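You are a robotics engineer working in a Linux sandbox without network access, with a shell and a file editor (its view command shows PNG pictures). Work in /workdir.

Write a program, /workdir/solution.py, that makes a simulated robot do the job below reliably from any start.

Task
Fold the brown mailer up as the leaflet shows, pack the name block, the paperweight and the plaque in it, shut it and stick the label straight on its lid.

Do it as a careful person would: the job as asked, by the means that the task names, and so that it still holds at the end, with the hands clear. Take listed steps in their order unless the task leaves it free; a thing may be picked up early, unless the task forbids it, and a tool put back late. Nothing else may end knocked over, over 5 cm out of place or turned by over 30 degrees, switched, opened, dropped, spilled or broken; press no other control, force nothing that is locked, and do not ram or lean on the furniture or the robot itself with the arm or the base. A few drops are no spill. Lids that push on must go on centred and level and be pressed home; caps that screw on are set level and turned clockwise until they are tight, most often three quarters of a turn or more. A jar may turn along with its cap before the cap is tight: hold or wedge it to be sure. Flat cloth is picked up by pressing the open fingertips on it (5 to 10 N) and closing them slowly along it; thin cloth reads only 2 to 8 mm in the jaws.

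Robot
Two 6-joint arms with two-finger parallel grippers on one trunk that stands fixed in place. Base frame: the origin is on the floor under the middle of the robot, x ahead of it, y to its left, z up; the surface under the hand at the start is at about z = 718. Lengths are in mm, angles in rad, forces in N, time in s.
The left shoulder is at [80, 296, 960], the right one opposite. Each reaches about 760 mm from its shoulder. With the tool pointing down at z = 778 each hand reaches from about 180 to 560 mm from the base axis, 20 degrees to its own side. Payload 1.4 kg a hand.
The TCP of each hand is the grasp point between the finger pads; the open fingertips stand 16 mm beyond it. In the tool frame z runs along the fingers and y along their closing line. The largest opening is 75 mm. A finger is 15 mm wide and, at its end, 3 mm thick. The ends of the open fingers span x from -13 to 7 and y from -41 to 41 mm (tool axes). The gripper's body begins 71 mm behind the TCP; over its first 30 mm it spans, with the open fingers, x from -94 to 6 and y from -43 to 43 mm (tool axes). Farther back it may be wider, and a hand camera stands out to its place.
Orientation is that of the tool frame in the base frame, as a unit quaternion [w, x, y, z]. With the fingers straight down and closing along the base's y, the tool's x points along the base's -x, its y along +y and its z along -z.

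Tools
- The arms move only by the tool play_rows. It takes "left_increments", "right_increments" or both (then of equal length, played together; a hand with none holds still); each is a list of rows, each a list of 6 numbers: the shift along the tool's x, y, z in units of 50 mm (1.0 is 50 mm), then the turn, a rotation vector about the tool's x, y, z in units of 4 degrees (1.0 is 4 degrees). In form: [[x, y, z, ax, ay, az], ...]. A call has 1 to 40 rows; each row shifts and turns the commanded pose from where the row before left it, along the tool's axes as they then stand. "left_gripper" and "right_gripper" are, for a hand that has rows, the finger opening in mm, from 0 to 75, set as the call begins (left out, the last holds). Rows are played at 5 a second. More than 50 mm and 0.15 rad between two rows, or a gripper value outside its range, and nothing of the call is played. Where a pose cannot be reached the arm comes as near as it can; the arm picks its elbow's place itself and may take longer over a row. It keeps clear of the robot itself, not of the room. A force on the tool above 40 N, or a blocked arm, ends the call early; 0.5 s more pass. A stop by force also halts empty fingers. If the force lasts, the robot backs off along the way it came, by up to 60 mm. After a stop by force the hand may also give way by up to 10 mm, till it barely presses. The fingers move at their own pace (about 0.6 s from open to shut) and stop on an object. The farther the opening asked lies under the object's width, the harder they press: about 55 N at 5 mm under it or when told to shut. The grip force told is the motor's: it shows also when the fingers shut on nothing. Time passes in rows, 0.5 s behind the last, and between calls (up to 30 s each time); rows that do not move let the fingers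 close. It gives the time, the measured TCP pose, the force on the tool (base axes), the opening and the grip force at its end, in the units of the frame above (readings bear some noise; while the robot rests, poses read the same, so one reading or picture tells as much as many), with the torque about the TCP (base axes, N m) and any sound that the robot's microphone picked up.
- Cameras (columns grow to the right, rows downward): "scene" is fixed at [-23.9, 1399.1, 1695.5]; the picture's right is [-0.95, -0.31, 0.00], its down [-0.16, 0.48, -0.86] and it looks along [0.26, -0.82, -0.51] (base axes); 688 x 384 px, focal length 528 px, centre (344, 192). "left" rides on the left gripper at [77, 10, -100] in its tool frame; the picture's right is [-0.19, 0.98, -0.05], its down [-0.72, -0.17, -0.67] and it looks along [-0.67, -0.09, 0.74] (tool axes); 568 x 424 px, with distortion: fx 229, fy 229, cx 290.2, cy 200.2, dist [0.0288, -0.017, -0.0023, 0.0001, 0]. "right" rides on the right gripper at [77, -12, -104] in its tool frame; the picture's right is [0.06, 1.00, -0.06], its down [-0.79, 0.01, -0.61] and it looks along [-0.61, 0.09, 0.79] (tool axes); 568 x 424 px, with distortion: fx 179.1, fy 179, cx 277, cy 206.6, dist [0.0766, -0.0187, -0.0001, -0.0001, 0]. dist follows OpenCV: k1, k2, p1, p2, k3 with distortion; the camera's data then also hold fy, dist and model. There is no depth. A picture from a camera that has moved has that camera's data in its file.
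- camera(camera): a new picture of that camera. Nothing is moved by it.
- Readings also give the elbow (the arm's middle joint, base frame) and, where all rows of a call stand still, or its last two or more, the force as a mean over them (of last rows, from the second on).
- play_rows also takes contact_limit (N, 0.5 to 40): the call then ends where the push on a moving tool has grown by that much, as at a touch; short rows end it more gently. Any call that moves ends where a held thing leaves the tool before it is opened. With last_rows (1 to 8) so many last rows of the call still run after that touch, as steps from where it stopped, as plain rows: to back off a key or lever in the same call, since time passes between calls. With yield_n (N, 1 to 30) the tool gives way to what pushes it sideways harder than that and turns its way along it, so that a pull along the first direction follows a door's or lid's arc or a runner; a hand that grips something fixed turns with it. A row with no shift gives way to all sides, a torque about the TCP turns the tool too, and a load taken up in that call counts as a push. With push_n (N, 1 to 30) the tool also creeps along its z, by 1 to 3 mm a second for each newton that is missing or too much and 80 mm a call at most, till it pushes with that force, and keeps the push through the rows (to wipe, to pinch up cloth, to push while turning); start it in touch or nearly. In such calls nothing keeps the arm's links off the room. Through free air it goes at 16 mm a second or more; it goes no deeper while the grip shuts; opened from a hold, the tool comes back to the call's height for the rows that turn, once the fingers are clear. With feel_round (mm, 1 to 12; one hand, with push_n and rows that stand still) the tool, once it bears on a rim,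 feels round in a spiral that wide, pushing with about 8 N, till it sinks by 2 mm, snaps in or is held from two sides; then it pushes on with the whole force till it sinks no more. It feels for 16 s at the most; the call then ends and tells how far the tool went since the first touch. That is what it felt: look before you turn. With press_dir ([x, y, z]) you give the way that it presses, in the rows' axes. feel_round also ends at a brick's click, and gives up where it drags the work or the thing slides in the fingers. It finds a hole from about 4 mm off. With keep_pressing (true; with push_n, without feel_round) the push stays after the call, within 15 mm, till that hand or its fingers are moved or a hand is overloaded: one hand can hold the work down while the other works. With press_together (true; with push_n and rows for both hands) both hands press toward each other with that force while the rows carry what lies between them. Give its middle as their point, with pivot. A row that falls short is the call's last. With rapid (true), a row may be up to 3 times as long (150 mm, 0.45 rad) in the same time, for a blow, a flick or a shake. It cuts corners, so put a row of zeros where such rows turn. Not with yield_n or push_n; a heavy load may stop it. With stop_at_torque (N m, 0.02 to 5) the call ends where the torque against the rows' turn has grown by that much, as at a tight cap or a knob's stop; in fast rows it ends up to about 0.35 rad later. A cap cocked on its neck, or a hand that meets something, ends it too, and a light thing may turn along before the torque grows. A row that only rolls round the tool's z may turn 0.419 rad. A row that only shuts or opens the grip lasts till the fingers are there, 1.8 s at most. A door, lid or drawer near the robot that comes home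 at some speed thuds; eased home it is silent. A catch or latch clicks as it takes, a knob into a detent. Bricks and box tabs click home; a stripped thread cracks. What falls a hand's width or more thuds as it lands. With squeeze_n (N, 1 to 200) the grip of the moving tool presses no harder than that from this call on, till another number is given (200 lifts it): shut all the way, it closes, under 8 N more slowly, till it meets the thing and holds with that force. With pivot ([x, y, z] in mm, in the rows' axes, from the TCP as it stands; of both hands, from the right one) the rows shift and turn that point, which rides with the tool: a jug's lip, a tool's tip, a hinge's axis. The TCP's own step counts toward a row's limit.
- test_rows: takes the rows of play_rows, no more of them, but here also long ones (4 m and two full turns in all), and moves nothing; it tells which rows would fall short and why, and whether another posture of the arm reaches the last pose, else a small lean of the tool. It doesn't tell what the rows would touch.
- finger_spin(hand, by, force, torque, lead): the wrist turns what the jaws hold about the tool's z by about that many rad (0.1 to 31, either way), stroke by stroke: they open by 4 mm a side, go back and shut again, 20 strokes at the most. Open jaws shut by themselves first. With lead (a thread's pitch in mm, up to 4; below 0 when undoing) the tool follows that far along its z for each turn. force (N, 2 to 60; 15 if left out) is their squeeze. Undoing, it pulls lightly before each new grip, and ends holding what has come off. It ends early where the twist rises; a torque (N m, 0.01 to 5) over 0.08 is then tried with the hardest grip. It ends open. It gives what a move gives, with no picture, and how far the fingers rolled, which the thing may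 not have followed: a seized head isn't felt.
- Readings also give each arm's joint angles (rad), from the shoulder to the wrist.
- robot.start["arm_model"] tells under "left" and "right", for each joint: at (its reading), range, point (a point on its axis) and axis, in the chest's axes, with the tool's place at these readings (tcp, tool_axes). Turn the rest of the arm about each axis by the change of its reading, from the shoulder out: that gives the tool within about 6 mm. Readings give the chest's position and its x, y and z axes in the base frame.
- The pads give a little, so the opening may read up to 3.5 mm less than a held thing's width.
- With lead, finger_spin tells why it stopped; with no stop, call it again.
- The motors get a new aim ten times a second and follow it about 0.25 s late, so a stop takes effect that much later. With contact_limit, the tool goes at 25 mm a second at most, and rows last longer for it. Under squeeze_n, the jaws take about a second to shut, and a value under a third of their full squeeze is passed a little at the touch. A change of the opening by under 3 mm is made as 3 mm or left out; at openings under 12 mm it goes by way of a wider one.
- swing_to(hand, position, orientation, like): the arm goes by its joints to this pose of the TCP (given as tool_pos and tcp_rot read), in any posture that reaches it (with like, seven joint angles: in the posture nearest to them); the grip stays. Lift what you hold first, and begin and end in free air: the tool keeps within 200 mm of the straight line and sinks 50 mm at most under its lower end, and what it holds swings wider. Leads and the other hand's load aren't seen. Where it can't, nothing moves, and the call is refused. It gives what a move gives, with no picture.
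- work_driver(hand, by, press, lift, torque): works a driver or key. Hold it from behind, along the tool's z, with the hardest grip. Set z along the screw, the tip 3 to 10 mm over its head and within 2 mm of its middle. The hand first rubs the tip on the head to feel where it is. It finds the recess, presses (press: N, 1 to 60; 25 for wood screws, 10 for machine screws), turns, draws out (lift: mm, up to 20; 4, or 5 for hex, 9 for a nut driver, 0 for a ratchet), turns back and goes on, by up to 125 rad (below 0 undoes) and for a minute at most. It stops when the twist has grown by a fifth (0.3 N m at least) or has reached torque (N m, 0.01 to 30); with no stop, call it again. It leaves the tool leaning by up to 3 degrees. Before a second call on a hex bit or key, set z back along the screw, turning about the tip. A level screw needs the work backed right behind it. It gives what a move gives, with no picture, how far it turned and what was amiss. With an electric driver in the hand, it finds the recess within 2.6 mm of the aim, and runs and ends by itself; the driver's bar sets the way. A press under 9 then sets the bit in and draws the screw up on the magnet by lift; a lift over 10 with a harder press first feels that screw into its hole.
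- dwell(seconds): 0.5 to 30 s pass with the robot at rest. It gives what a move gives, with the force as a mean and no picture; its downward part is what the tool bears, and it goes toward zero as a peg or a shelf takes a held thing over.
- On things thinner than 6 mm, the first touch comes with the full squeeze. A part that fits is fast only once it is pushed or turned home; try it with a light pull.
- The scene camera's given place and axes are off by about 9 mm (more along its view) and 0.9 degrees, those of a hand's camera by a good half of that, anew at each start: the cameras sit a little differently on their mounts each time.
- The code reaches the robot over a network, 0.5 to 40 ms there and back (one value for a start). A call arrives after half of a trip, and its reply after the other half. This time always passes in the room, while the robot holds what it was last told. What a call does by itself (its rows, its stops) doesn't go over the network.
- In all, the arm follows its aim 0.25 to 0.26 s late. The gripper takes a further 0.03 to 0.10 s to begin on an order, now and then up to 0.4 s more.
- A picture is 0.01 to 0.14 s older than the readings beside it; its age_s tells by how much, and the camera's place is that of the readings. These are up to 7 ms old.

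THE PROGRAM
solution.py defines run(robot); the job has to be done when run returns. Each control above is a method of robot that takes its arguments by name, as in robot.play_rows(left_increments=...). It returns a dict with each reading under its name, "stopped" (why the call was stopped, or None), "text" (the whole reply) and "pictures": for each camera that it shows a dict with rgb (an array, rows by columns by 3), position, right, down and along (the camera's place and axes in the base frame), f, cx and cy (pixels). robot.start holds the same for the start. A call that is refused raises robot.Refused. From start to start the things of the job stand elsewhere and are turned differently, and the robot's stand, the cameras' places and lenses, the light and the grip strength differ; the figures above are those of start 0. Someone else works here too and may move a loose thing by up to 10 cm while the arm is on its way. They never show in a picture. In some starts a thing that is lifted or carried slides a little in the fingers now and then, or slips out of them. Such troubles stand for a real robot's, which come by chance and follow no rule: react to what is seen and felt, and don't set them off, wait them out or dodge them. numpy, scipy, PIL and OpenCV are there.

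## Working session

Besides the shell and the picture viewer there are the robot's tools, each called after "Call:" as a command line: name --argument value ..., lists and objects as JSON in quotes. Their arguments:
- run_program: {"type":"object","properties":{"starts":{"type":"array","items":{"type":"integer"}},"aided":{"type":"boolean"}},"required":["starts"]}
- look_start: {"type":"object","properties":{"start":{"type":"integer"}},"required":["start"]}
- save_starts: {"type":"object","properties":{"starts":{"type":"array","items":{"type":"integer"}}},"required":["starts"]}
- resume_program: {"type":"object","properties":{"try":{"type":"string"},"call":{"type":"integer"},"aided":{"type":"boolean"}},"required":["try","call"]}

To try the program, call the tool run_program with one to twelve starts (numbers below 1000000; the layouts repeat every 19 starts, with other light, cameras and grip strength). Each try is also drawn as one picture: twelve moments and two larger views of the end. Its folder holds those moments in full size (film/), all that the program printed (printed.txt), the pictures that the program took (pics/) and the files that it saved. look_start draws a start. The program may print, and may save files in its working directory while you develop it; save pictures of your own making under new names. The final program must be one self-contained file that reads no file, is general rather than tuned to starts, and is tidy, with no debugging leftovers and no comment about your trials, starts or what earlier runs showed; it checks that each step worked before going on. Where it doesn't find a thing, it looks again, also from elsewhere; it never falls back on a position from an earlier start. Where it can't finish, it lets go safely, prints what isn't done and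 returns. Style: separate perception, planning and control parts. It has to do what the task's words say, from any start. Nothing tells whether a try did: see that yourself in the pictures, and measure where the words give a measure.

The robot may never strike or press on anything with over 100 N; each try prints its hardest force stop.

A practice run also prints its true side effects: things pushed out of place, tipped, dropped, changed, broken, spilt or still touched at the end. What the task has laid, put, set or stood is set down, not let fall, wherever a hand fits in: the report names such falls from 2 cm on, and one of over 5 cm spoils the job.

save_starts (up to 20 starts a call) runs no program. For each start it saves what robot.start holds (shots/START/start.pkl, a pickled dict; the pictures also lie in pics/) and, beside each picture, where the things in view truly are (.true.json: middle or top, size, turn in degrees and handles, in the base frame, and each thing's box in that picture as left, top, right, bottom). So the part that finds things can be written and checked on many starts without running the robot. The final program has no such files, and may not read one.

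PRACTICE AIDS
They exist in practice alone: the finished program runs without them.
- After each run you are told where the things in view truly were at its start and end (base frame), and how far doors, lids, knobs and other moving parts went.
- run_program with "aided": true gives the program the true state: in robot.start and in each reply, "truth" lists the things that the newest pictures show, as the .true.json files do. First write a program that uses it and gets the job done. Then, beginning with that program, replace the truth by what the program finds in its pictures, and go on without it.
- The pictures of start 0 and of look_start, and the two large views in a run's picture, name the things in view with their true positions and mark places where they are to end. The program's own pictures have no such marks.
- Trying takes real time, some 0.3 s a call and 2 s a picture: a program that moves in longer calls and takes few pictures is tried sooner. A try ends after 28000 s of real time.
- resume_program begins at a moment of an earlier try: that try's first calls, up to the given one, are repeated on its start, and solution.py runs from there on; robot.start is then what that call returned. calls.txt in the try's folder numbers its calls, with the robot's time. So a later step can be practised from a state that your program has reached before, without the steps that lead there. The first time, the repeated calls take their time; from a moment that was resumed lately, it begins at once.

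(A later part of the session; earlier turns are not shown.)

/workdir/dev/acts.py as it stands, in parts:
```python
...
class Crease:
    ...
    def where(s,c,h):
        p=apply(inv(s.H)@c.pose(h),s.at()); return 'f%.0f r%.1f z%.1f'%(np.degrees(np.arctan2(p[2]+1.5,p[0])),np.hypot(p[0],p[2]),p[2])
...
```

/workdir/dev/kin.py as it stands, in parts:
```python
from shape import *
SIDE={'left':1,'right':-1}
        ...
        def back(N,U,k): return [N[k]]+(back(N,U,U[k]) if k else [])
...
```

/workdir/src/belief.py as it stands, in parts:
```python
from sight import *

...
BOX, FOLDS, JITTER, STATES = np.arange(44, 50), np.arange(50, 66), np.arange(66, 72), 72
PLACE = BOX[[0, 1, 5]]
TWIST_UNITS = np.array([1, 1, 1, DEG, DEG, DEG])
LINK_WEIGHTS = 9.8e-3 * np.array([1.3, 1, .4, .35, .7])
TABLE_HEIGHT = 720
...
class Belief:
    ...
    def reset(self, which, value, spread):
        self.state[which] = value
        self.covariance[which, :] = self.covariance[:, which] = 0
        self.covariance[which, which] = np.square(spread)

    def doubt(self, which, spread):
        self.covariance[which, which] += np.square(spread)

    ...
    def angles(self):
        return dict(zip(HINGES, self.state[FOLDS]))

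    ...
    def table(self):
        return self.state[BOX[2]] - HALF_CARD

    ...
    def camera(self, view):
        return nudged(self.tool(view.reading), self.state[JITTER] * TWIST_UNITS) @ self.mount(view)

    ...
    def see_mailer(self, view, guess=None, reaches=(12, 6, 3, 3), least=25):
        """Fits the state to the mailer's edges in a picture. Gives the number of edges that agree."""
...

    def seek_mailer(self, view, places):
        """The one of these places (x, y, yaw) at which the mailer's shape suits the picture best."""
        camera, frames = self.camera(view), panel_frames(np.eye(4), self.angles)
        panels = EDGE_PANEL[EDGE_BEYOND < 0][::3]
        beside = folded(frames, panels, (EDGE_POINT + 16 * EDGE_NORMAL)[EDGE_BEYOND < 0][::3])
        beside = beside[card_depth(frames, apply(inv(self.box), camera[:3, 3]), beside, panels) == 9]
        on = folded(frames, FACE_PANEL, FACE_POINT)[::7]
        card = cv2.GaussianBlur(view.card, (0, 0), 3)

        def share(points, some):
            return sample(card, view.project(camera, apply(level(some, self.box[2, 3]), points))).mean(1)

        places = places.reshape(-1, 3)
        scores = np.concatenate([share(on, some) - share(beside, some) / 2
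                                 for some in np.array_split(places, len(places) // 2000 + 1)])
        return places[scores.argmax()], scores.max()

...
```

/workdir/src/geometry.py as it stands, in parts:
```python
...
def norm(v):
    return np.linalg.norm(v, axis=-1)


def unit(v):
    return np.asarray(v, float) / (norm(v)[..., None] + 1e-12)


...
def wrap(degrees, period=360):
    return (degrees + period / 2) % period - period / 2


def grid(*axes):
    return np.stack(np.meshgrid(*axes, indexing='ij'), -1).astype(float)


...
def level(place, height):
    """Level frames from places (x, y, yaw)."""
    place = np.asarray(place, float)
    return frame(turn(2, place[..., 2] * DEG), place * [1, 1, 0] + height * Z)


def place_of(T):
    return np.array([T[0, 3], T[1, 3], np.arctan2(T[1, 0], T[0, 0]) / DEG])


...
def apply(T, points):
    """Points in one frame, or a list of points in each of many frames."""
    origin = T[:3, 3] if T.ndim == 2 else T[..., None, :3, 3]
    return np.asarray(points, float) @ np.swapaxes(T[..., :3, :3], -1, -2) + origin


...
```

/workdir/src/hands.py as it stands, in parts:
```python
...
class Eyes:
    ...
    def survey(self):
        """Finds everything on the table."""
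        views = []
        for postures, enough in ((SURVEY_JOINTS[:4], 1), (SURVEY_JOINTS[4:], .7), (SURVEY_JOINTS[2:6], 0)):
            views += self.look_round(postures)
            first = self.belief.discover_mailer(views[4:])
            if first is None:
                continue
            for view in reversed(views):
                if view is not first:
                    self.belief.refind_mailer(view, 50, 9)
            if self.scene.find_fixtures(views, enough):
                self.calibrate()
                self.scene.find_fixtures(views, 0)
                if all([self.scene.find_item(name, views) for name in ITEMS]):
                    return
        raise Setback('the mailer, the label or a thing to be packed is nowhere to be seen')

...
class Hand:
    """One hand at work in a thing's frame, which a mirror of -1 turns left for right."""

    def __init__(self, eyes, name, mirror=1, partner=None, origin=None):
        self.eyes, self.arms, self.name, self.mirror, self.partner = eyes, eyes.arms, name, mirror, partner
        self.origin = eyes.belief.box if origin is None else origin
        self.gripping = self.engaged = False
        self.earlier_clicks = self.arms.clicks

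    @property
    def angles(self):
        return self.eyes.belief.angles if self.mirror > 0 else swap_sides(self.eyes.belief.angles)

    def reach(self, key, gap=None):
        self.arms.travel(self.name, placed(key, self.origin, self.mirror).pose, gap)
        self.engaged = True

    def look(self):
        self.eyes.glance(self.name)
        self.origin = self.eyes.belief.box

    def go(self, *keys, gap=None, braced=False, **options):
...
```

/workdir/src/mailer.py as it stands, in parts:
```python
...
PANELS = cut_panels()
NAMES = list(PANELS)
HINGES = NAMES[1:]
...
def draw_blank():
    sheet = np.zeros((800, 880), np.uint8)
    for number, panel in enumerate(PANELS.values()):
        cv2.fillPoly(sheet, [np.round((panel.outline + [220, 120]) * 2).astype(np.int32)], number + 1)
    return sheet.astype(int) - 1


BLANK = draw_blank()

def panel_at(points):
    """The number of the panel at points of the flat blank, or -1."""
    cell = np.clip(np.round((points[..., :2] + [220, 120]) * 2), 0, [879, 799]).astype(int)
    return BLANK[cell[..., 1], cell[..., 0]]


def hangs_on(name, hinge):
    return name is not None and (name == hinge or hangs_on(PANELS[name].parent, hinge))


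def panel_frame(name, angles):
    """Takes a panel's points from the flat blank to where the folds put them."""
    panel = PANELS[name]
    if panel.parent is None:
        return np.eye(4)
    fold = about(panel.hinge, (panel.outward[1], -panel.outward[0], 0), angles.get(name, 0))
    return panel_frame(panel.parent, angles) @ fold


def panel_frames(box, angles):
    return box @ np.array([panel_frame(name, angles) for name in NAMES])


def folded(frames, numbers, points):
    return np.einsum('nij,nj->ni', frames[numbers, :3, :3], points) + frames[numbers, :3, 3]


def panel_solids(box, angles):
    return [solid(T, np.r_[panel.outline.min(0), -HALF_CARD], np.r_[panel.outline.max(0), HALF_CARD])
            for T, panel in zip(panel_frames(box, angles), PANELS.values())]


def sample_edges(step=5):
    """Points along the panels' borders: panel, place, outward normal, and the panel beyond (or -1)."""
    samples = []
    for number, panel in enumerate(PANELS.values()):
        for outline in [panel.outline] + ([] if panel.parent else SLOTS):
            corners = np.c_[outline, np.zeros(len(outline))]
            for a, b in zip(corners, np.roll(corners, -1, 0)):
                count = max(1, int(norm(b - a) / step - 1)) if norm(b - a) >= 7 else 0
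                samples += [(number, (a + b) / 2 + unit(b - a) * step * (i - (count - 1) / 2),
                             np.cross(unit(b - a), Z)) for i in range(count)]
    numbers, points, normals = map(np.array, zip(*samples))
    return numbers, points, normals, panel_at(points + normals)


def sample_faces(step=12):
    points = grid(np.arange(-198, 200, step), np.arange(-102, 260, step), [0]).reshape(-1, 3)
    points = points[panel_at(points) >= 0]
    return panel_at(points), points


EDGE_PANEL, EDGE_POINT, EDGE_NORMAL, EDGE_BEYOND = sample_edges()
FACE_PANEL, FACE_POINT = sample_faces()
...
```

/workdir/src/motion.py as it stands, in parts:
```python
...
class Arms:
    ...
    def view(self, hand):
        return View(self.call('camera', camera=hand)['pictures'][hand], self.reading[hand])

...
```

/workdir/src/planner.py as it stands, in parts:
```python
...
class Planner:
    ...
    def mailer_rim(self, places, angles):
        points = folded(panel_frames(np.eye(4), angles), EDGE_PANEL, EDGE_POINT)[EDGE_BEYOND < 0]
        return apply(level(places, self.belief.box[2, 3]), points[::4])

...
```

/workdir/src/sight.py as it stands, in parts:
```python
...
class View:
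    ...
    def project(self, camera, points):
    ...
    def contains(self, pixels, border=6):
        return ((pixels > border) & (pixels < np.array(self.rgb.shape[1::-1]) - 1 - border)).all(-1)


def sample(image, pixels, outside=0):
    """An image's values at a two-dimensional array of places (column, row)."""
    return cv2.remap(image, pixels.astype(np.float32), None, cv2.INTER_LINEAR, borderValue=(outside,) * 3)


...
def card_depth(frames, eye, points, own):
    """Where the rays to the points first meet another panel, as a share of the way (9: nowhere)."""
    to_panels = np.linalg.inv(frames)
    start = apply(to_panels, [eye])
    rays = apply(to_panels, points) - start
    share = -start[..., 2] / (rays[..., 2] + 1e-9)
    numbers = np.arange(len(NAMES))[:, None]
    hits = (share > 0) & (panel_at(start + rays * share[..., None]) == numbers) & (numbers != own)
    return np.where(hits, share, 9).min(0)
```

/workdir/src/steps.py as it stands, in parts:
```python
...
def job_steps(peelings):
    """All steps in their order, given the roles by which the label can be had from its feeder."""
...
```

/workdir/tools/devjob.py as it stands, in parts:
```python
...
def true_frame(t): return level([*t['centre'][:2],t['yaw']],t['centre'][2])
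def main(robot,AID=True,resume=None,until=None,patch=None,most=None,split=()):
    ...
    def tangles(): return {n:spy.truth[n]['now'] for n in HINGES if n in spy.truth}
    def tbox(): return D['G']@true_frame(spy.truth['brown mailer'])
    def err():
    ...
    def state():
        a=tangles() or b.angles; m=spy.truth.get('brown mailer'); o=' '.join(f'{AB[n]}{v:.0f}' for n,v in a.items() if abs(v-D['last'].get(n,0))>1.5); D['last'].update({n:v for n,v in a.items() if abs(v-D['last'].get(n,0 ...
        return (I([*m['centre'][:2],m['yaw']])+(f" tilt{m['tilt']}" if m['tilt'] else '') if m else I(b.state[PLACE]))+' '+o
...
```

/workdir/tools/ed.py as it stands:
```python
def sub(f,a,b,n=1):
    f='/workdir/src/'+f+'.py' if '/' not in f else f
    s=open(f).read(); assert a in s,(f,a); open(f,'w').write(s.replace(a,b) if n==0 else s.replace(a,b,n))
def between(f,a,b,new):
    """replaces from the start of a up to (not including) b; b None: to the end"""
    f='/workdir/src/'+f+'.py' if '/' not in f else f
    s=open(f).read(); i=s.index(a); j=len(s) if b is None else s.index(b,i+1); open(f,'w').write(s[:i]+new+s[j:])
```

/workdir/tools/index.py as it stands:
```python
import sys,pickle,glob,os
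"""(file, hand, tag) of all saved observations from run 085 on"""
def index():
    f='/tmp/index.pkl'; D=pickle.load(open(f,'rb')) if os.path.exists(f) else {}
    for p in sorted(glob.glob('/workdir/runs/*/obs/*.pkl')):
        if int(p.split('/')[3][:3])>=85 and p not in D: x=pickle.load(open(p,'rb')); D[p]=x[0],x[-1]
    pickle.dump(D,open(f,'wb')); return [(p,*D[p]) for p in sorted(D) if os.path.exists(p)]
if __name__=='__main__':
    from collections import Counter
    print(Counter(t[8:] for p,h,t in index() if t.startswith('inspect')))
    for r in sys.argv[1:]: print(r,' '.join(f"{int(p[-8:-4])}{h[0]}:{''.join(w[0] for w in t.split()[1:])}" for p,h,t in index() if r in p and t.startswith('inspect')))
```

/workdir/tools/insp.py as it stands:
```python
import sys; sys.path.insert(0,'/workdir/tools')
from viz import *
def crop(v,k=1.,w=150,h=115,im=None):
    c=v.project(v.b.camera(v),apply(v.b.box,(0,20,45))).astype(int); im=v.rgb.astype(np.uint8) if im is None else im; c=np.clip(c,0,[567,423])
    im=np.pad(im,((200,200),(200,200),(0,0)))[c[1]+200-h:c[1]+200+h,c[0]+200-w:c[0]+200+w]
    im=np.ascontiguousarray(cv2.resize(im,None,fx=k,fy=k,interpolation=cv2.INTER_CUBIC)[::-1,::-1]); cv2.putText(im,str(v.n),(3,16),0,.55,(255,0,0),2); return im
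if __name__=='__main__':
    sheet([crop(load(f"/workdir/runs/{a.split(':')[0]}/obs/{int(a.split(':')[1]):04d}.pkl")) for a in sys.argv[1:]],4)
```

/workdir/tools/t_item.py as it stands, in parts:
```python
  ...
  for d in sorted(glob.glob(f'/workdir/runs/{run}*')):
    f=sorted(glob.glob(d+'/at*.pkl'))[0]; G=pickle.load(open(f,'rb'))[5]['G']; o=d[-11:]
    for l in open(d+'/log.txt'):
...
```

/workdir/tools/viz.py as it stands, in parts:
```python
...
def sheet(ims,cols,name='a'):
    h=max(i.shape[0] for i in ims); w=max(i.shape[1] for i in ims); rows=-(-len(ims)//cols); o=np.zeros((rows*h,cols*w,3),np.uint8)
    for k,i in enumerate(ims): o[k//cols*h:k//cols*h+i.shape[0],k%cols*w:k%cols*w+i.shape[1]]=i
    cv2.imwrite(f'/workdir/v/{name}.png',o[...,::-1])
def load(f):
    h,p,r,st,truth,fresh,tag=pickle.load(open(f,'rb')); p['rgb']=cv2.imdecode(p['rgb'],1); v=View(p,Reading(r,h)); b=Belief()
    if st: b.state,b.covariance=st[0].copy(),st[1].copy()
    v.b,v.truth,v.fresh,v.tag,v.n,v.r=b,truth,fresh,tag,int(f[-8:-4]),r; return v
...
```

View /workdir/v/a.png

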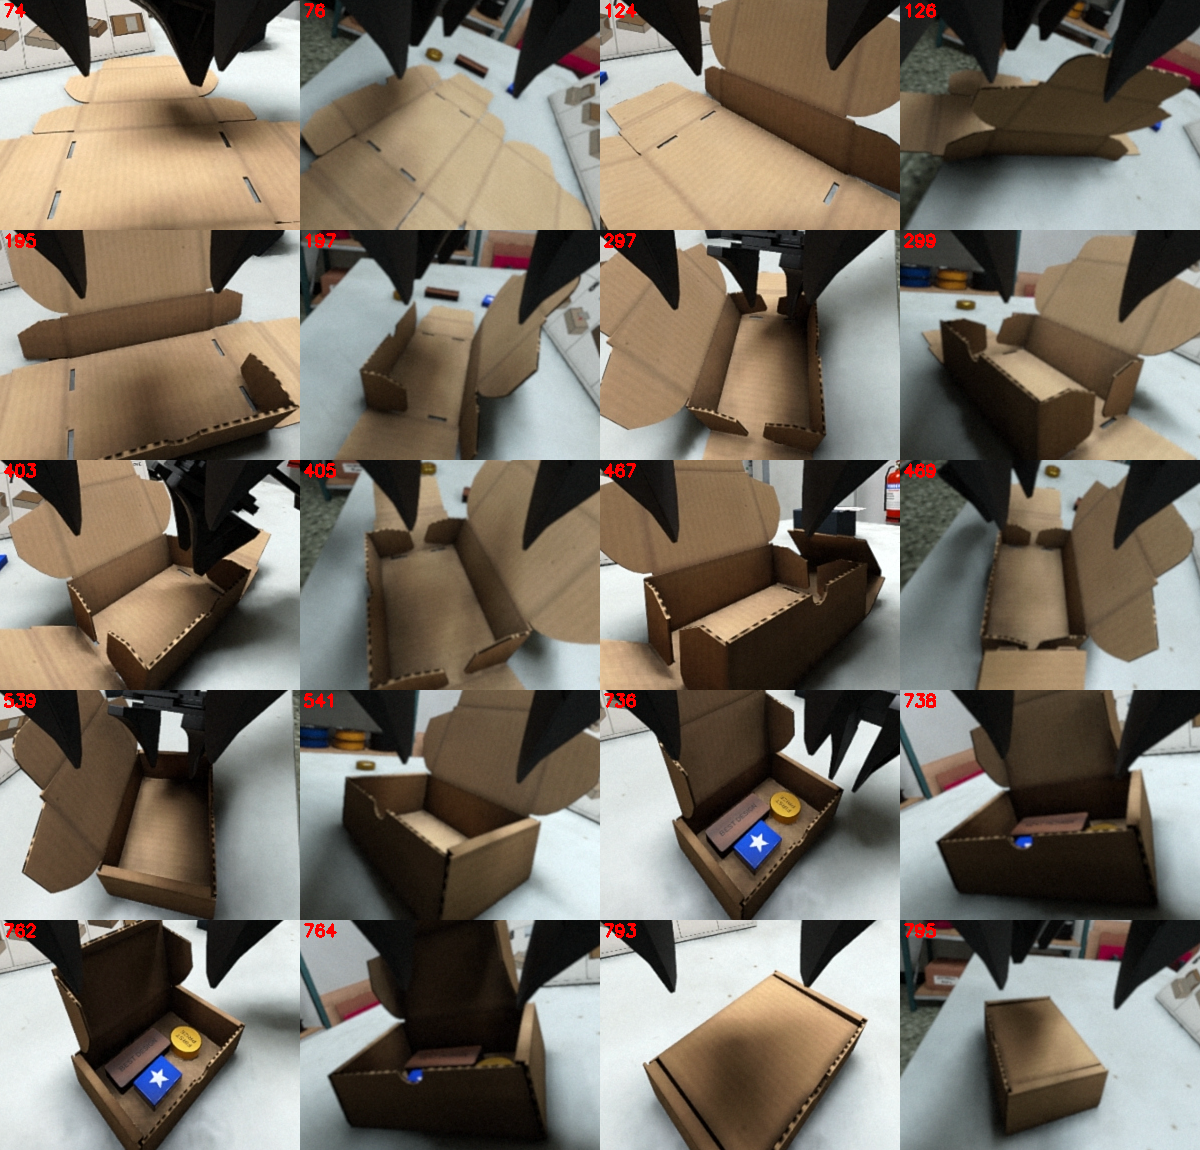

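```bash
cd /workdir && export OMP_NUM_THREADS=1 && cp -r src /tmp/src_102 && cat > /tmp/e.py <<'E'
import sys; sys.path.insert(0,'/workdir/tools')
from ed import *
between('mailer',"def panel_frame(name","def folded(",'''def panel_frames(box, angles):
    """For each panel, the frame that takes its points from the flat blank to where the folds put them."""
    frames = {'floor': box}
    for name in HINGES:
        parent, hinge, (x, y, _), _ = PANELS[name]
        fold = np.eye(4)
        fold[:3, :3] = rot(np.array([y, -x, 0]) * angles.get(name, 0) * DEG)
        fold[:3, 3] = hinge - fold[:3, :3] @ hinge
        frames[name] = frames[parent] @ fold
    return np.array(list(frames.values()))


def panel_frame(name, angles):
    return panel_frames(np.eye(4), angles)[NAMES.index(name)]


''')
between('mailer',"def panel_at(","def hangs_on",'''def panel_at(x, y):
    """The number of the panel at points of the flat blank, or -1."""
    return BLANK[(2 * y + 240.5).clip(0, 799).astype(int), (2 * x + 440.5).clip(0, 879).astype(int)]


''')
sub('mailer',"panel_at(points + normals)","panel_at(*(points + normals).T[:2])")
between('mailer',"    points = points[panel_at(points) >= 0]","EDGE_PANEL, EDGE_POINT",'''    numbers = panel_at(*points.T[:2])
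    return numbers[numbers >= 0], points[numbers >= 0]


''')
sub('mailer',"return sheet.astype(int) - 1","return sheet.astype(np.int8) - 1")
between('sight',"    to_panels = np.linalg.inv(frames)",None,'''    panel_axes = frames[:, :3, :3].transpose(2, 0, 1)
    start, rays = dot(panel_axes, eye - frames[:, :3, 3])[..., None], panel_axes @ (points - eye).T
    share = -start[2] / (rays[2] + 1e-9)
    numbers = np.arange(len(NAMES))[:, None]
    hits = (share > 0) & (panel_at(*start[:2] + rays[:2] * share) == numbers) & (numbers != own)
    return np.where(hits, share, 9).min(0)
''')
sub('belief',"from sight import *","from shape import *")
E
python /tmp/e.py; cat > src/shape.py <<'E'
from sight import *

# ======================================================================================================
# Perception: a wide search for the mailer's shape, which is its place (x, y, yaw) followed by its folds
# ======================================================================================================

DIRECTIONS = 12
BORDER = np.flatnonzero(EDGE_BEYOND < EDGE_PANEL)[::2]
CORNER_PANEL = np.concatenate([[number] * len(PANELS[name].outline) for number, name in enumerate(NAMES)])
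CORNER_POINT = np.array([(x, y, 0) for panel in PANELS.values() for x, y in panel.outline])
SHAPE_UNITS = np.r_[1, 1, .5, [{'back': .7, 'lid': .7}.get(name, 1.3) for name in HINGES]]


def folds_of(shape):
    return dict(zip(HINGES, shape[3:]))


def shape_moves():
    """Changes of a shape: each value alone, and each fold with the next one turning back."""
    single = np.diag(SHAPE_UNITS)
    moves = list(single[:3])
    for name, move in zip(HINGES, single[3:]):
        moves.append(move)
        for child, other in zip(HINGES, np.eye(len(single))[3:]):
            if PANELS[child].parent == name and PANELS[child].outward @ PANELS[name].outward:
                moves.append(unit(move) - (1.4 if name == 'back' else 1) * other)
    return np.array(moves)


def edge_maps(view):
    """For each direction, how much each pixel speaks for an edge that runs that way."""
    slopes = [cv2.Sobel(view.tone.astype(np.float32), -1, *order) / 8 for order in ((1, 0), (0, 1))]
    strongest = np.hypot(*slopes).argmax(-1)[..., None]
    dx, dy = (np.take_along_axis(slope, strongest, -1)[..., 0] for slope in slopes)
    edges = cv2.Canny(*((1000 * slope).astype(np.int16) for slope in (dx, dy)), 30, 70, L2gradient=True) > 0
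    course = np.arctan2(dx, -dy) / DEG
    distances = np.array([cv2.distanceTransform(
        (~edges | (abs(wrap(course - direction, 180)) > 18)).astype(np.uint8), cv2.DIST_L2, 3)
        for direction in np.arange(DIRECTIONS) * 180 / DIRECTIONS])
    return (1 / (1 + (distances / 3) ** 2) - .3) * ndimage.maximum_filter(abs(view.card), 5)


class Evidence:
    """Tells how well shapes of the mailer suit one picture."""

    def __init__(self, view, camera, height):
        self.view, self.camera, self.height, self.edges = view, camera, height, edge_maps(view)

    def of_places(self, shape, places):
        """By the silhouette alone, for many places near to a shape's own."""
        frames, cut = panel_frames(np.eye(4), folds_of(shape)), np.flatnonzero(EDGE_BEYOND < 0)[::3]
        beside = folded(frames, EDGE_PANEL[cut], (EDGE_POINT + 16 * EDGE_NORMAL)[cut])
        eye = apply(inv(level(shape[:3], self.height)), self.camera[:3, 3])
        beside = beside[card_depth(frames, eye, beside, EDGE_PANEL[cut]) == 9]
        on, card = folded(frames, FACE_PANEL, FACE_POINT)[::7], cv2.GaussianBlur(self.view.card, (0, 0), 3)

        def share(points, some):
            return sample(card, self.view.project(self.camera, apply(level(some, self.height), points))).mean(1)

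        return np.concatenate([share(on, some) - share(beside, some) / 2
                               for some in np.array_split(places, len(places) // 2000 + 1)])

    def of_silhouette(self, frames):
        pixels = self.view.project(self.camera, folded(frames, CORNER_PANEL, CORNER_POINT))
        covered = np.zeros(self.view.card.shape, np.uint8)
        for polygon in np.split(np.round(pixels).astype(np.int32), np.flatnonzero(np.diff(CORNER_PANEL)) + 1):
            if polygon.min() > -1e3:
                cv2.fillPoly(covered, [polygon], 1)
        return cv2.mean(self.view.card, covered)[0] * cv2.countNonZero(covered)

    def of_edges(self, frames, points, courses, weights):
        pixels, ahead = self.view.project(self.camera, [points, points + courses])
        shown = self.view.contains(pixels) & (card_depth(frames, self.camera[:3, 3], points, EDGE_PANEL[BORDER]) > .98)
        (columns, rows), (dx, dy) = np.round(pixels[shown]).astype(int).T, (ahead - pixels)[shown].T
        directions = np.round(np.arctan2(dy, dx) * DIRECTIONS / np.pi).astype(int) % DIRECTIONS
        return self.edges[directions, rows, columns] @ (np.hypot(dx, dy) * weights[shown])


def suitability(evidence, shape):
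    frames = panel_frames(level(shape[:3], evidence[0].height), folds_of(shape))
    panels = EDGE_PANEL[BORDER]
    points = folded(frames, panels, EDGE_POINT[BORDER])
    courses = folded(frames, panels, (EDGE_POINT + EDGE_NORMAL[:, [1, 0, 2]] * [1, -1, 0])[BORDER]) - points
    weights = np.where(EDGE_BEYOND[BORDER] < 0, 1, np.interp(abs(shape[2 + panels]), (15, 50), (0, 1)))
    return sum(one.of_edges(frames, points, courses, weights) + one.of_silhouette(frames) / 70 for one in evidence)


def seek_place(evidence, shape, reach, swing):
    for span, turning in ((reach, swing), (reach / 4, swing / 4)):
        steps = np.linspace(-span, span, 11)
        places = shape[:3] + grid(steps, steps, np.linspace(-turning, turning, 9)).reshape(-1, 3)
        shape = np.r_[places[sum(one.of_places(shape, places) for one in evidence).argmax()], shape[3:]]
    return shape


def seek_shape(evidence, before, meant):
    """The shape that suits the pictures best, given what it was and what a step should have made of it."""
    low, high = np.minimum(before, meant)[3:], np.maximum(before, meant)[3:]

    def merit(shape):
        surprise = abs(shape[3:] - shape[3:].clip(low, high))
        return suitability(evidence, shape) / len(evidence) - np.log1p((surprise / 5) ** 2).sum() * .6

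    def climb(shape, moves, steps):
        for move in moves:
            shape = max((shape + step * move for step in steps), key=merit)
        return shape

    moves = shape_moves()
    changing = moves[abs(moves[:, 3:]) @ (high - low) > 0]
    shapes = [before + share * (meant - before) for share in ((0, .5, 1) if len(changing) else [1])]
    shapes = [max((shape, seek_place(evidence, shape, 60, 32)), key=merit) for shape in shapes]
    for _ in range(2):
        shapes = [climb(shape, moves[:3], (-12, -8, -4, -2, 0, 2, 4, 8, 12)) for shape in shapes]
        shapes = [climb(shape, changing, range(-24, 25, 4)) for shape in shapes]
    shape = climb(max(shapes, key=merit), moves, range(-24, 25, 4))
    return climb(climb(shape, moves, (-4, -2, 0, 2, 4)), moves, (-1, 0, 1))
E
cat > tools/t_shape.py <<'E'
import sys; sys.path.insert(0,'/workdir/tools')
from insp import *
from index import index
from itertools import groupby
AB=['x','y','yaw']+[''.join(w[0] for w in n.split()) for n in HINGES]
def groups():
    G=[]
    for (run,tag),g in groupby(index(),key=lambda e:(e[0].split('/')[3],e[2])):
        g=[e[0] for e in g]; k=2 if int(run[:3])<=102 else 4
        if tag.startswith('inspect'): G+=[g[i:i+k] for i in range(0,len(g)-k+1,k)]
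    return G
def case(g):
    V=[load(f) for f in g]; d=g[0].split('/obs')[0]; ats=sorted(glob.glob(d+'/at*.pkl'),key=lambda f:int(f.split('/at')[-1][:-4]))
    at=pickle.load(open([f for f in ats if int(f.split('/at')[-1][:-4])<V[0].n][-1],'rb')); b=V[0].b; tr=V[-1].truth
    true=np.r_[place_of(at[5]['G']@true_frame(tr['brown mailer'])),[tr[n]['now'] if n in tr else 0 for n in HINGES]]
    fresh=np.r_[1,1,1,[any(n in v.fresh for v in V) for n in HINGES]]>0
    meant=np.r_[b.state[PLACE],b.state[FOLDS]]; wide=np.diag(b.covariance)[FOLDS]>100; before=np.r_[meant[:3],np.where(wide,at[0][FOLDS],meant[3:])]
    true[2]=meant[2]+wrap(true[2]-meant[2]); return V,b,true,fresh,before,meant
def name(g): return g[0].split('/')[3].replace('_start','_')+':'+str(int(g[0][-8:-4]))
def show(V,b,shape,k=1.):
    ims=[]
    for v in V:
        fr=panel_frames(level(shape[:3],b.box[2,3]),folds_of(shape)); p=folded(fr,EDGE_PANEL,EDGE_POINT); c=b.camera(v); p=v.project(c,p[card_depth(fr,c[:3,3],p,EDGE_PANEL)>.98]); im=(255*(v.rgb/255)**.7).astype(np.uint8)
        for x,y in np.round(p[v.contains(p)]).astype(int): im[y,x]=(0,0,255)
        ims.append(crop(v,k,im=im))
    return ims
def test(g):
    V,b,true,fresh,before,meant=case(g); t=time.time(); E=[Evidence(v,b.camera(v),b.box[2,3]) for v in V]; s=seek_shape(E,before,meant); e=s-true
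    bad=(abs(e)>np.r_[5,5,2.5,[7]*16])&fresh; 
    return name(g),e*fresh,bad.any(),' '.join(f'{AB[i]}{true[i]:.0f}{e[i]:+.0f}({meant[i]:.0f})' for i in np.flatnonzero(bad))+f' s{suitability(E,s)-suitability(E,true):+.0f}',time.time()-t,s
if __name__=='__main__':
    import multiprocessing as mp
    G=groups(); a=sys.argv[1:]
    if ':' in a[0]:
        ims=[]
        for g in G:
            if name(g) in a: r=test(g); print(r[0],r[3]); V,b,*_=case(g); ims+=show(V,b,r[5])
        sheet(ims,4); sys.exit()
    G=[g for g in G if any(name(g).startswith(p) for p in a[1:] or [''])][::int(a[0])]
    R=mp.Pool(2).map(test,G,1)
    for r in R:
        if r[2]: print(r[0],r[3])
    print(len(R),'bad',sum(r[2] for r in R),'time',np.mean([r[4] for r in R]),' '.join(f'{n}{x:.1f}' for n,x in zip(AB,np.percentile(abs(np.array([r[1] for r in R])),90,axis=0))))
E
time python tools/t_shape.py 1 087_43 099 101 102
```

```text
087_43:124 rbe-12+7(-0) s+17
087_43:154 f23+21(23) s+52
087_43:436 ro50+18(30) rt42-44(1) ri56-58(1) lw0+9(0) lt1+8(1) li1-11(1) s+59
087_43:498 y56-7(54) ro26+7(90) rt35+15(90) ri54-22(90) s+74
099_43:491 li21+13(2) s+61
099_43:608 lfe89+10(90) s+26
099_43:664 lfe89+10(89) s+76
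101_43:685 lfe90+10(89) s+46
101_43:781 l-17+9(92) s+19
101_43:800 x456-10(409) f90+9(91) l26+8(92) s+2
102_43:793 lw89+9(88) s+42
102_43:832 lw89+9(89) s+36
36 bad 12 time 1.3153529233402677 x2.8 y2.2 yaw1.0 f4.2 b2.5 l4.8 t4.6 rfe2.6 rbe1.8 rw2.1 ro3.0 rt6.3 ri4.6 lfe4.3 lbe3.9 lw5.8 lo1.3 lt3.6 li6.5
real	0m25.038s
user	0m47.983s
sys	0m0.827s
```

```bash
cd /workdir && export OMP_NUM_THREADS=1 && time python tools/t_shape.py 1 085 086 087_38 087_41 087_45 087_46 087_48 | cut -c1-130; python tools/t_shape.py 087_43:{154,436,498} 101_43:800
```

```text
085_38:78 x358-57(352) y75-16(55) yaw-168+18(-104) f0-10(-0) rbe0-36(0) lfe0-36(-0) s-212
085_39:77 lt-0-34(0) s+41
085_39:89 lt-0-31(-0) s+34
085_39:100 x254+15(360) y26-33(-40) yaw-46+9(-10) f0+12(0) rfe0-38(0) rbe0-22(0) rw0-8(0) ro0-10(0) s+251
085_39:111 l0-10(0) s+47
085_41:134 b-0+20(0) s+69
085_42:144 yaw-7-6(-15) f17+29(23) b81-8(84) l25+8(20) rbe-1-15(-1) rw0-9(0) lfe0+32(0) lbe-1+21(-1) lw0+30(0) lo0+16(0) s+191
085_42:157 rw0-8(0) lw0-13(0) s+27
085_42:187 y209-38(64) yaw7+12(7) f14+43(83) b89-28(76) l42+18(23) t2+17(-1) lo-0+37(0) s-113
085_43:412 rt31+10(90) ri64-9(90) s+32
085_45:178 lw0+34(0) s+7
085_45:231 y77-8(75) rbe-1+14(-1) s-20
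085_46:119 t1+9(-0) s+63
085_46:164 x422+17(444) y54-8(98) yaw196-7(170) f84-91(83) b69+18(81) l25-30(23) rw-0-23(-0) ro-0-29(-0) s+53
085_46:222 rfe88-7(80) s+114
085_46:376 rt20+33(6) ri52-43(1) s+9
085_48:82 ri0+16(0) lt0-23(0) s+44
085_48:169 l0+16(15) rw0+16(0) lw0-14(-0) s+248
085_48:195 l-0+19(15) lw0-19(0) s+235
085_48:220 t1+30(-0) s+38
086_43:167 lfe-16+14(0) s+20
086_45:144 l1+8(0) t1-31(1) s+59
086_45:190 y62+25(2) yaw-187-3(-179) f25-9(25) b71-23(0) l-1+12(1) t-1+11(1) rw0+38(-0) ro-0-21(0) s-51
086_45:231 f88-36(83) rfe-16+18(-0) lfe-16+17(-0) s+18
086_46:177 lfe-14+7(-0) s+46
087_38:99 x367-25(352) y86-16(54) yaw-162+6(-104) b-0+16(-0) l0-21(0) rbe0+29(0) rw0-31(0) rt0-19(0) lfe0+9(-0) lo0+10(0) s-141
087_38:169 lbe-11+8(-0) s+34
087_38:219 lfe-19+17(0) s+11
087_38:237 lo0-10(0) s+49
087_41:162 b82-8(85) l-20+10(-3) lbe-7+7(-0) s+74
087_45:89 t-0+31(-0) s+134
087_45:128 t1+15(-0) s+36
087_45:180 t1+16(0) s+23
087_48:330 rw0+9(0) s+18
087_48:452 ri1+21(1) s+19
209 bad 35 time 1.1570896338047594 x2.1 y2.6 yaw0.8 f3.9 b2.2 l3.5 t3.9 rfe2.6 rbe2.6 rw2.6 ro2.0 rt2.0 ri1.6 lfe3.4 lbe2.6 lw2.6 
087_43:154 f23+21(23) s+52
087_43:436 ro50+18(30) rt42-44(1) ri56-58(1) lw0+9(0) lt1+8(1) li1-11(1) s+59
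087_43:498 y56-7(54) ro26+7(90) rt35+15(90) ri54-22(90) s+74
101_43:800 x456-10(409) f90+9(91) l26+8(92) s+2
real	2m5.862s
user	4m4.511s
sys	0m3.474s
```

View /workdir/v/a.png

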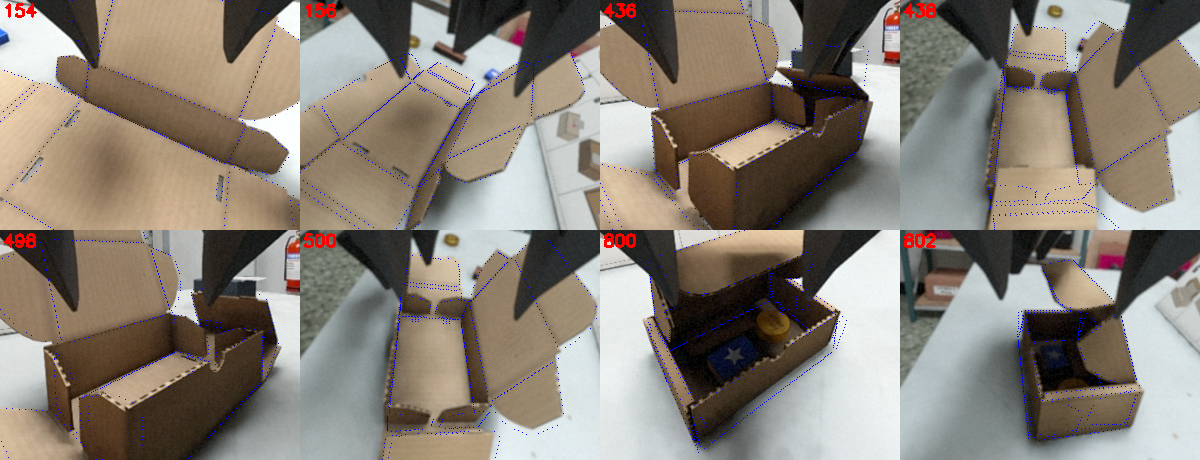

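```bash
cd /workdir && export OMP_NUM_THREADS=1 && cat > /tmp/e.py <<'E'
import sys; sys.path.insert(0,'/workdir/tools')
from ed import *
between('shape',"def seek_place(",None,'''def seek_place(evidence, shape, reach, swing):
    for span, turning, fineness in ((reach, swing, 1), (12, 7, 3)):
        steps, turns = (np.linspace(-most, most, 2 * int(most * fineness / step) + 1)
                        for most, step in ((span, 12), (turning, 7)))
        places = shape[:3] + grid(steps, steps, turns).reshape(-1, 3)
        shape = np.r_[places[sum(one.of_places(shape, places) for one in evidence).argmax()], shape[3:]]
    return shape


def looseness(angles):
    """How much each fold may change while work goes on elsewhere."""
    loose = {name: 4 * (abs(angles[name]) > 4 or name.endswith(('ear', 'lid')) and angles[PANELS[name].parent] > 40)
             for name in HINGES}
    for side in HANDS:
        if min(angles[f'{side} outer'], angles[f'{side} inner']) > 75:
            loose.update({name: 0 for name in HINGES if name.startswith(side) and 'wing' not in name}, front=0, back=0)
    return np.array(list(loose.values()))


def seek_shape(evidence, before, meant):
    """The shape that suits the pictures best, given what it was and what a step should have made of it."""
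    low, high = np.minimum(before, meant), np.maximum(before, meant)
    worked = (high > low)[3:]
    loose = np.maximum(looseness(folds_of(meant)), 8 * worked)

    def merit(shape):
        surprise = (shape - shape.clip(low, high))[3:] / (loose + .1)
        return suitability(evidence, shape) / len(evidence) - (surprise ** 2).sum() / 2

    def climb(shape, some_moves, steps):
        for move in some_moves:
            shape = max((shape + step * move for step in steps), key=merit)
        return shape

    moves = np.array([move for move in shape_moves() if not move[3:][loose == 0].any()])
    working = moves[abs(moves[:, 3:]) @ worked > 0]
    shapes = [np.r_[(before + meant)[:3] / 2, (before + share * (meant - before))[3:]]
              for share in (np.linspace(0, 1, 4) if worked.any() else [1])]
    reach, swing = 60 + norm((high - low)[:2]) / 2, 28 + (high - low)[2] / 2
    shapes = [max((shape, seek_place(evidence, shape, reach, swing)), key=merit) for shape in shapes]
    for kept in (3, 2, 1):
        shapes = [climb(shape, moves[:3], (-12, -8, -4, -2, 0, 2, 4, 8, 12)) for shape in shapes]
        shapes = sorted((climb(shape, working, range(-24, 25, 4)) for shape in shapes), key=merit)[-kept:]
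    shape = shapes[0]
    for steps in (range(-12, 13, 3), range(-4, 5, 2), range(-1, 2)):
        shape = climb(shape, moves, steps)
    return shape
''')
between('belief',"    def seek_mailer(",None,'''    def evidence(self, views):
        return [Evidence(view, self.camera(view), self.box[2, 3]) for view in views]

    def refind_mailer(self, view, reach):
        return self.see_mailer(view, seek_place(self.evidence([view]), self.shape, reach, 9)[:3])

    def discover_mailer(self, views):
        """Finds the flat blank anywhere on the table."""
        places = grid(np.arange(160, 660, 25), np.arange(-400, 401, 25), np.arange(-180, 180, 10)).reshape(-1, 3)
        scores = np.array([one.of_places(self.shape, places) for one in self.evidence(views)])
        for i in np.argsort(-scores.max(1)):
            self.reset(PLACE, places[scores[i].argmax()], (60, 60, 20))
            if self.refind_mailer(views[i], 30) > 90:
                return views[i]
        return None

    def track_mailer(self, views, meant):
        """Finds the mailer's shape after a step that was meant to change it."""
        shape = seek_shape(self.evidence(views), self.shape, meant)
        self.reset(SHAPE, shape, np.r_[3, 3, 1.2, .3 + .7 * looseness(folds_of(shape))])
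        for view in views:
            self.see_mailer(view, reaches=(5, 3, 3))
''')
between('belief',"    def doubt(","    @property\n    def box",'''    @property
    def shape(self):
        return self.state[SHAPE]

''')
sub('belief',"        return dict(zip(HINGES, self.state[FOLDS]))","        return folds_of(self.shape)")
sub('belief',"PLACE = BOX[[0, 1, 5]]\n","PLACE = BOX[[0, 1, 5]]\nSHAPE = np.r_[PLACE, FOLDS]\n")
sub('hands',"refind_mailer(view, 50, 9)","refind_mailer(view, 50)")
T='/workdir/tools/t_shape.py'
between(T,"    meant=np.r_[b.state[PLACE]","    true[2]=",'''    meant=b.shape; before=meant.copy()
    if os.path.exists(f:=g[-1].replace('/obs/','/meant/')): meant=pickle.load(open(f,'rb'))
    else:
        fs=obs(d.split('/')[-1]); prev=[f for f,h,t in IDX if f.startswith(d) and f<g[0] and t.startswith('inspect')]
        ptr=pickle.load(open(prev[-1],'rb'))[4] if prev else at[6]
        before=np.r_[place_of(at[5]['G']@true_frame(ptr['brown mailer'])),[ptr[n]['now'] if n in ptr else 0 for n in HINGES]]; before[2]=meant[2]+wrap(before[2]-meant[2])
        moved=b.covariance[PLACE[0],PLACE[0]]>100; res=next(s.result for s in STEPS if s.name==V[0].tag[8:])
        meant=np.r_[meant[:3],before[3:]] if moved else np.r_[before[:3],list({**folds_of(before),**res}.values())]; b.state[SHAPE]=before
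''')
sub(T,"def groups():","import os; from steps import job_steps; STEPS=job_steps({}); IDX=index()\ndef groups():")
sub(T,"s=seek_shape(E,before,meant); e=s-true","s0=seek_shape(E,before,meant); import belief as B; B.seek_shape=lambda *a:s0; b.track_mailer(V,meant); s=b.shape; e=s-true")
sub(T,"time.time()-t,s\n","time.time()-t,s,(s0-true)*fresh\n")
open(T,'a').write("    print('before filter',' '.join(f'{n}{x:.1f}' for n,x in zip(AB,np.percentile(abs(np.array([r[6] for r in R])),90,axis=0))))\n")
E
python /tmp/e.py; time python tools/t_shape.py 1 | cut -c1-200
```

```text
085_38:78 x358-54(352) y75-15(54) yaw-168+17(-104) f0-14(20) s-229
085_39:407 rw21-21(-0) s-22
085_41:134 b-0+21(85) s+42
085_42:144 y69+6(102) f17+29(83) s-35
085_42:157 f14+35(83) b76+9(81) s-32
085_42:187 y209-37(64) yaw7+12(7) f14+29(83) b89-17(76) l42-11(23) s-221
085_43:196 rfe-1+12(85) s+8
085_43:367 lbe72+9(84) s-12
085_43:412 rt31+14(90) ri64-12(90) lbe84-16(72) s+20
085_43:443 rt31+17(90) ri64-14(90) s+21
085_46:164 y54-11(101) yaw196-5(170) f84-85(83) b69+15(82) l25-17(24) s+49
085_46:376 rt20+17(90) ri52-16(90) s+7
085_46:412 lfe76+8(88) s+18
086_41:166 t-26+27(1) lbe-14+10(0) s-46
086_43:167 rfe-16+8(-1) lfe-16+16(0) s-0
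086_45:190 x373-8(364) y62-30(3) b71+7(85) s+211
086_45:231 f88-34(83) rfe-16+18(-0) lfe-16+15(0) s+13
087_38:99 x367-45(352) y86-27(54) yaw-162+13(-104) s-273
087_38:219 rfe-19+14(0) lfe-19+17(0) s-4
087_41:162 l-20+8(-3) s+6
087_41:224 rfe-21+17(-0) s+13
087_43:175 rfe-15+12(-0) lfe-15+12(0) s-5
087_43:436 rt42+8(90) s+57
087_46:160 lfe-21+21(-0) s+21
087_48:233 lfe-16+12(0) s-8
091_43:439 f88-8(80) rt38-8(90) ri57+10(90) s-17
091_43:470 rt38+18(90) ri68-17(90) s+5
092_43:450 f88-8(80) s-24
092_43:494 rt83-21(90) ri19+24(90) s-1
093_43:451 rt39+9(90) ri65-11(90) s-28
093_43:503 rt22-11(90) ri35+11(90) s+1
094_43:456 f88-7(80) l-15+22(-14) rfe89-8(90) rt83-16(90) ri96-16(90) s-46
096_43:557 li72-15(90) s-4
098_43:491 li21+11(90) s+66
098_43:551 lfe116-19(90) s-34
098_43:611 li7+63(90) s-10
101_43:800 x456-5(408) s-24
284 bad 37 time 1.3964621794055885 x1.7 y1.6 yaw0.6 f3.0 b1.3 l1.8 t0.9 rfe2.6 rbe1.6 rw0.2 ro0.4 rt0.4 ri0.3 lfe2.6 lbe2.2 lw0.2 lo0.2 lt0.1 li0.1
before filter x2.1 y2.1 yaw0.9 f3.9 b2.3 l3.4 t0.9 rfe2.6 rbe2.6 rw0.1 ro0.5 rt0.4 ri0.4 lfe2.6 lbe2.6 lw0.0 lo0.1 lt0.0 li0.0
real	3m24.013s
user	6m36.864s
sys	0m6.110s
```

```bash
cd /workdir && export OMP_NUM_THREADS=1 && python - <<'E'
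import sys; sys.path.insert(0,'/workdir/tools')
from t_shape import *
for g in groups():
    if name(g) in ('085_38:78','087_38:99','085_42:187','085_46:164','086_45:231','098_43:611'): V,b,true,fr,be,me=case(g); print(name(g),*[np.round(x[[0,1,2,3,4,5,-3,-2,-1]]).astype(int) for x in(be,me,true)])
E
python tools/t_shape.py 085_38:78 085_42:144 085_41:134 086_45:231
```

```text
085_38:78 [ 352   54 -104    0    0    0    0    0    0] [ 352   54 -104   20    0    0    0    0    0] [ 358   75 -168    0    0    0    0    0    0]
085_42:187 [370  64   7  14  76  23   0   0   0] [370  64   7  83  76  23   0   0   0] [297 209   7  14  89  42   0   0   0]
085_46:164 [443 101 170  23  82  24   0   0   0] [443 101 170  83  82  24   0   0   0] [422  54 196  84  69  25   0   0   0]
086_45:231 [384  47 156  25  68  -1   0   0   0] [384  47 156  83  68  -1   0   0   0] [384  46 156  88  68  -1   0   0   0]
087_38:99 [ 352   54 -104    0    0    0    0    0    0] [ 352   54 -104   20    0    0    0    0    0] [ 367   86 -162    0    0    0    0    0    0]
098_43:611 [399  65 -91  88  90 -15   7 154  23] [399  65 -91  88  90 -15  90  90  90] [396  64 -91  88  91 -15  13  93   7]
085_38:78 x358-54(352) y75-15(54) yaw-168+17(-104) f0-14(20) s-229
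085_41:134 b-0+21(85) s+42
085_42:144 y69+6(102) f17+29(83) s-35
086_45:231 f88-34(83) rfe-16+18(-0) lfe-16+15(0) s+13
```

View /workdir/v/a.png

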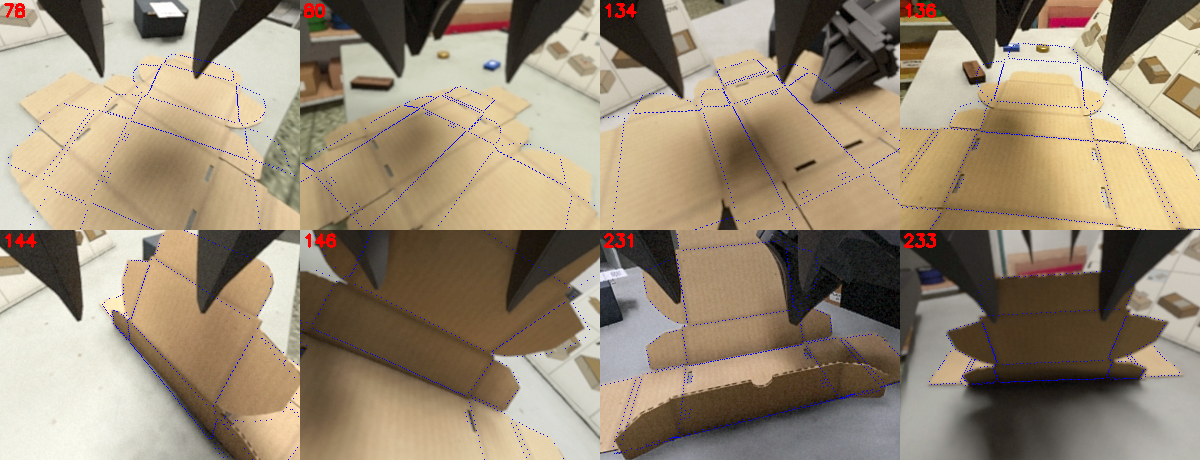

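```bash
cd /workdir && export OMP_NUM_THREADS=1 && cat > tools/evid.py <<'E'
import sys; sys.path.insert(0,'/workdir/tools')
from t_shape import *
ims=[]
for g in groups():
    if name(g) in sys.argv[1:]:
        s=test(g)[5]; V,b,true,*_=case(g)
        for v,e in zip(V,b.evidence(V)):
            fr=[panel_frames(level(x[:3],e.height),folds_of(x)) for x in(true,s)]; print(v.n,[round(suitability([e],x)) for x in(true,s)],[round(e.of_silhouette(f)/70) for f in fr])
            im=np.zeros(v.rgb.shape,np.uint8); im[v.card>0]=(220,180,120); im[v.card<0]=230; im[v.card==0]=90; im[e.edges.max(0)>.69]=(255,0,0); ims.append(cv2.resize(im[::-1,::-1],None,fx=.55,fy=.55,interpolation=cv2.INTER_AREA))
sheet(ims,4)
E
python tools/evid.py 085_41:134 086_45:231
```

```text
134 [797, 888] [814, 895]
136 [753, 704] [697, 656]
231 [617, 628] [551, 556]
233 [267, 269] [238, 239]
```

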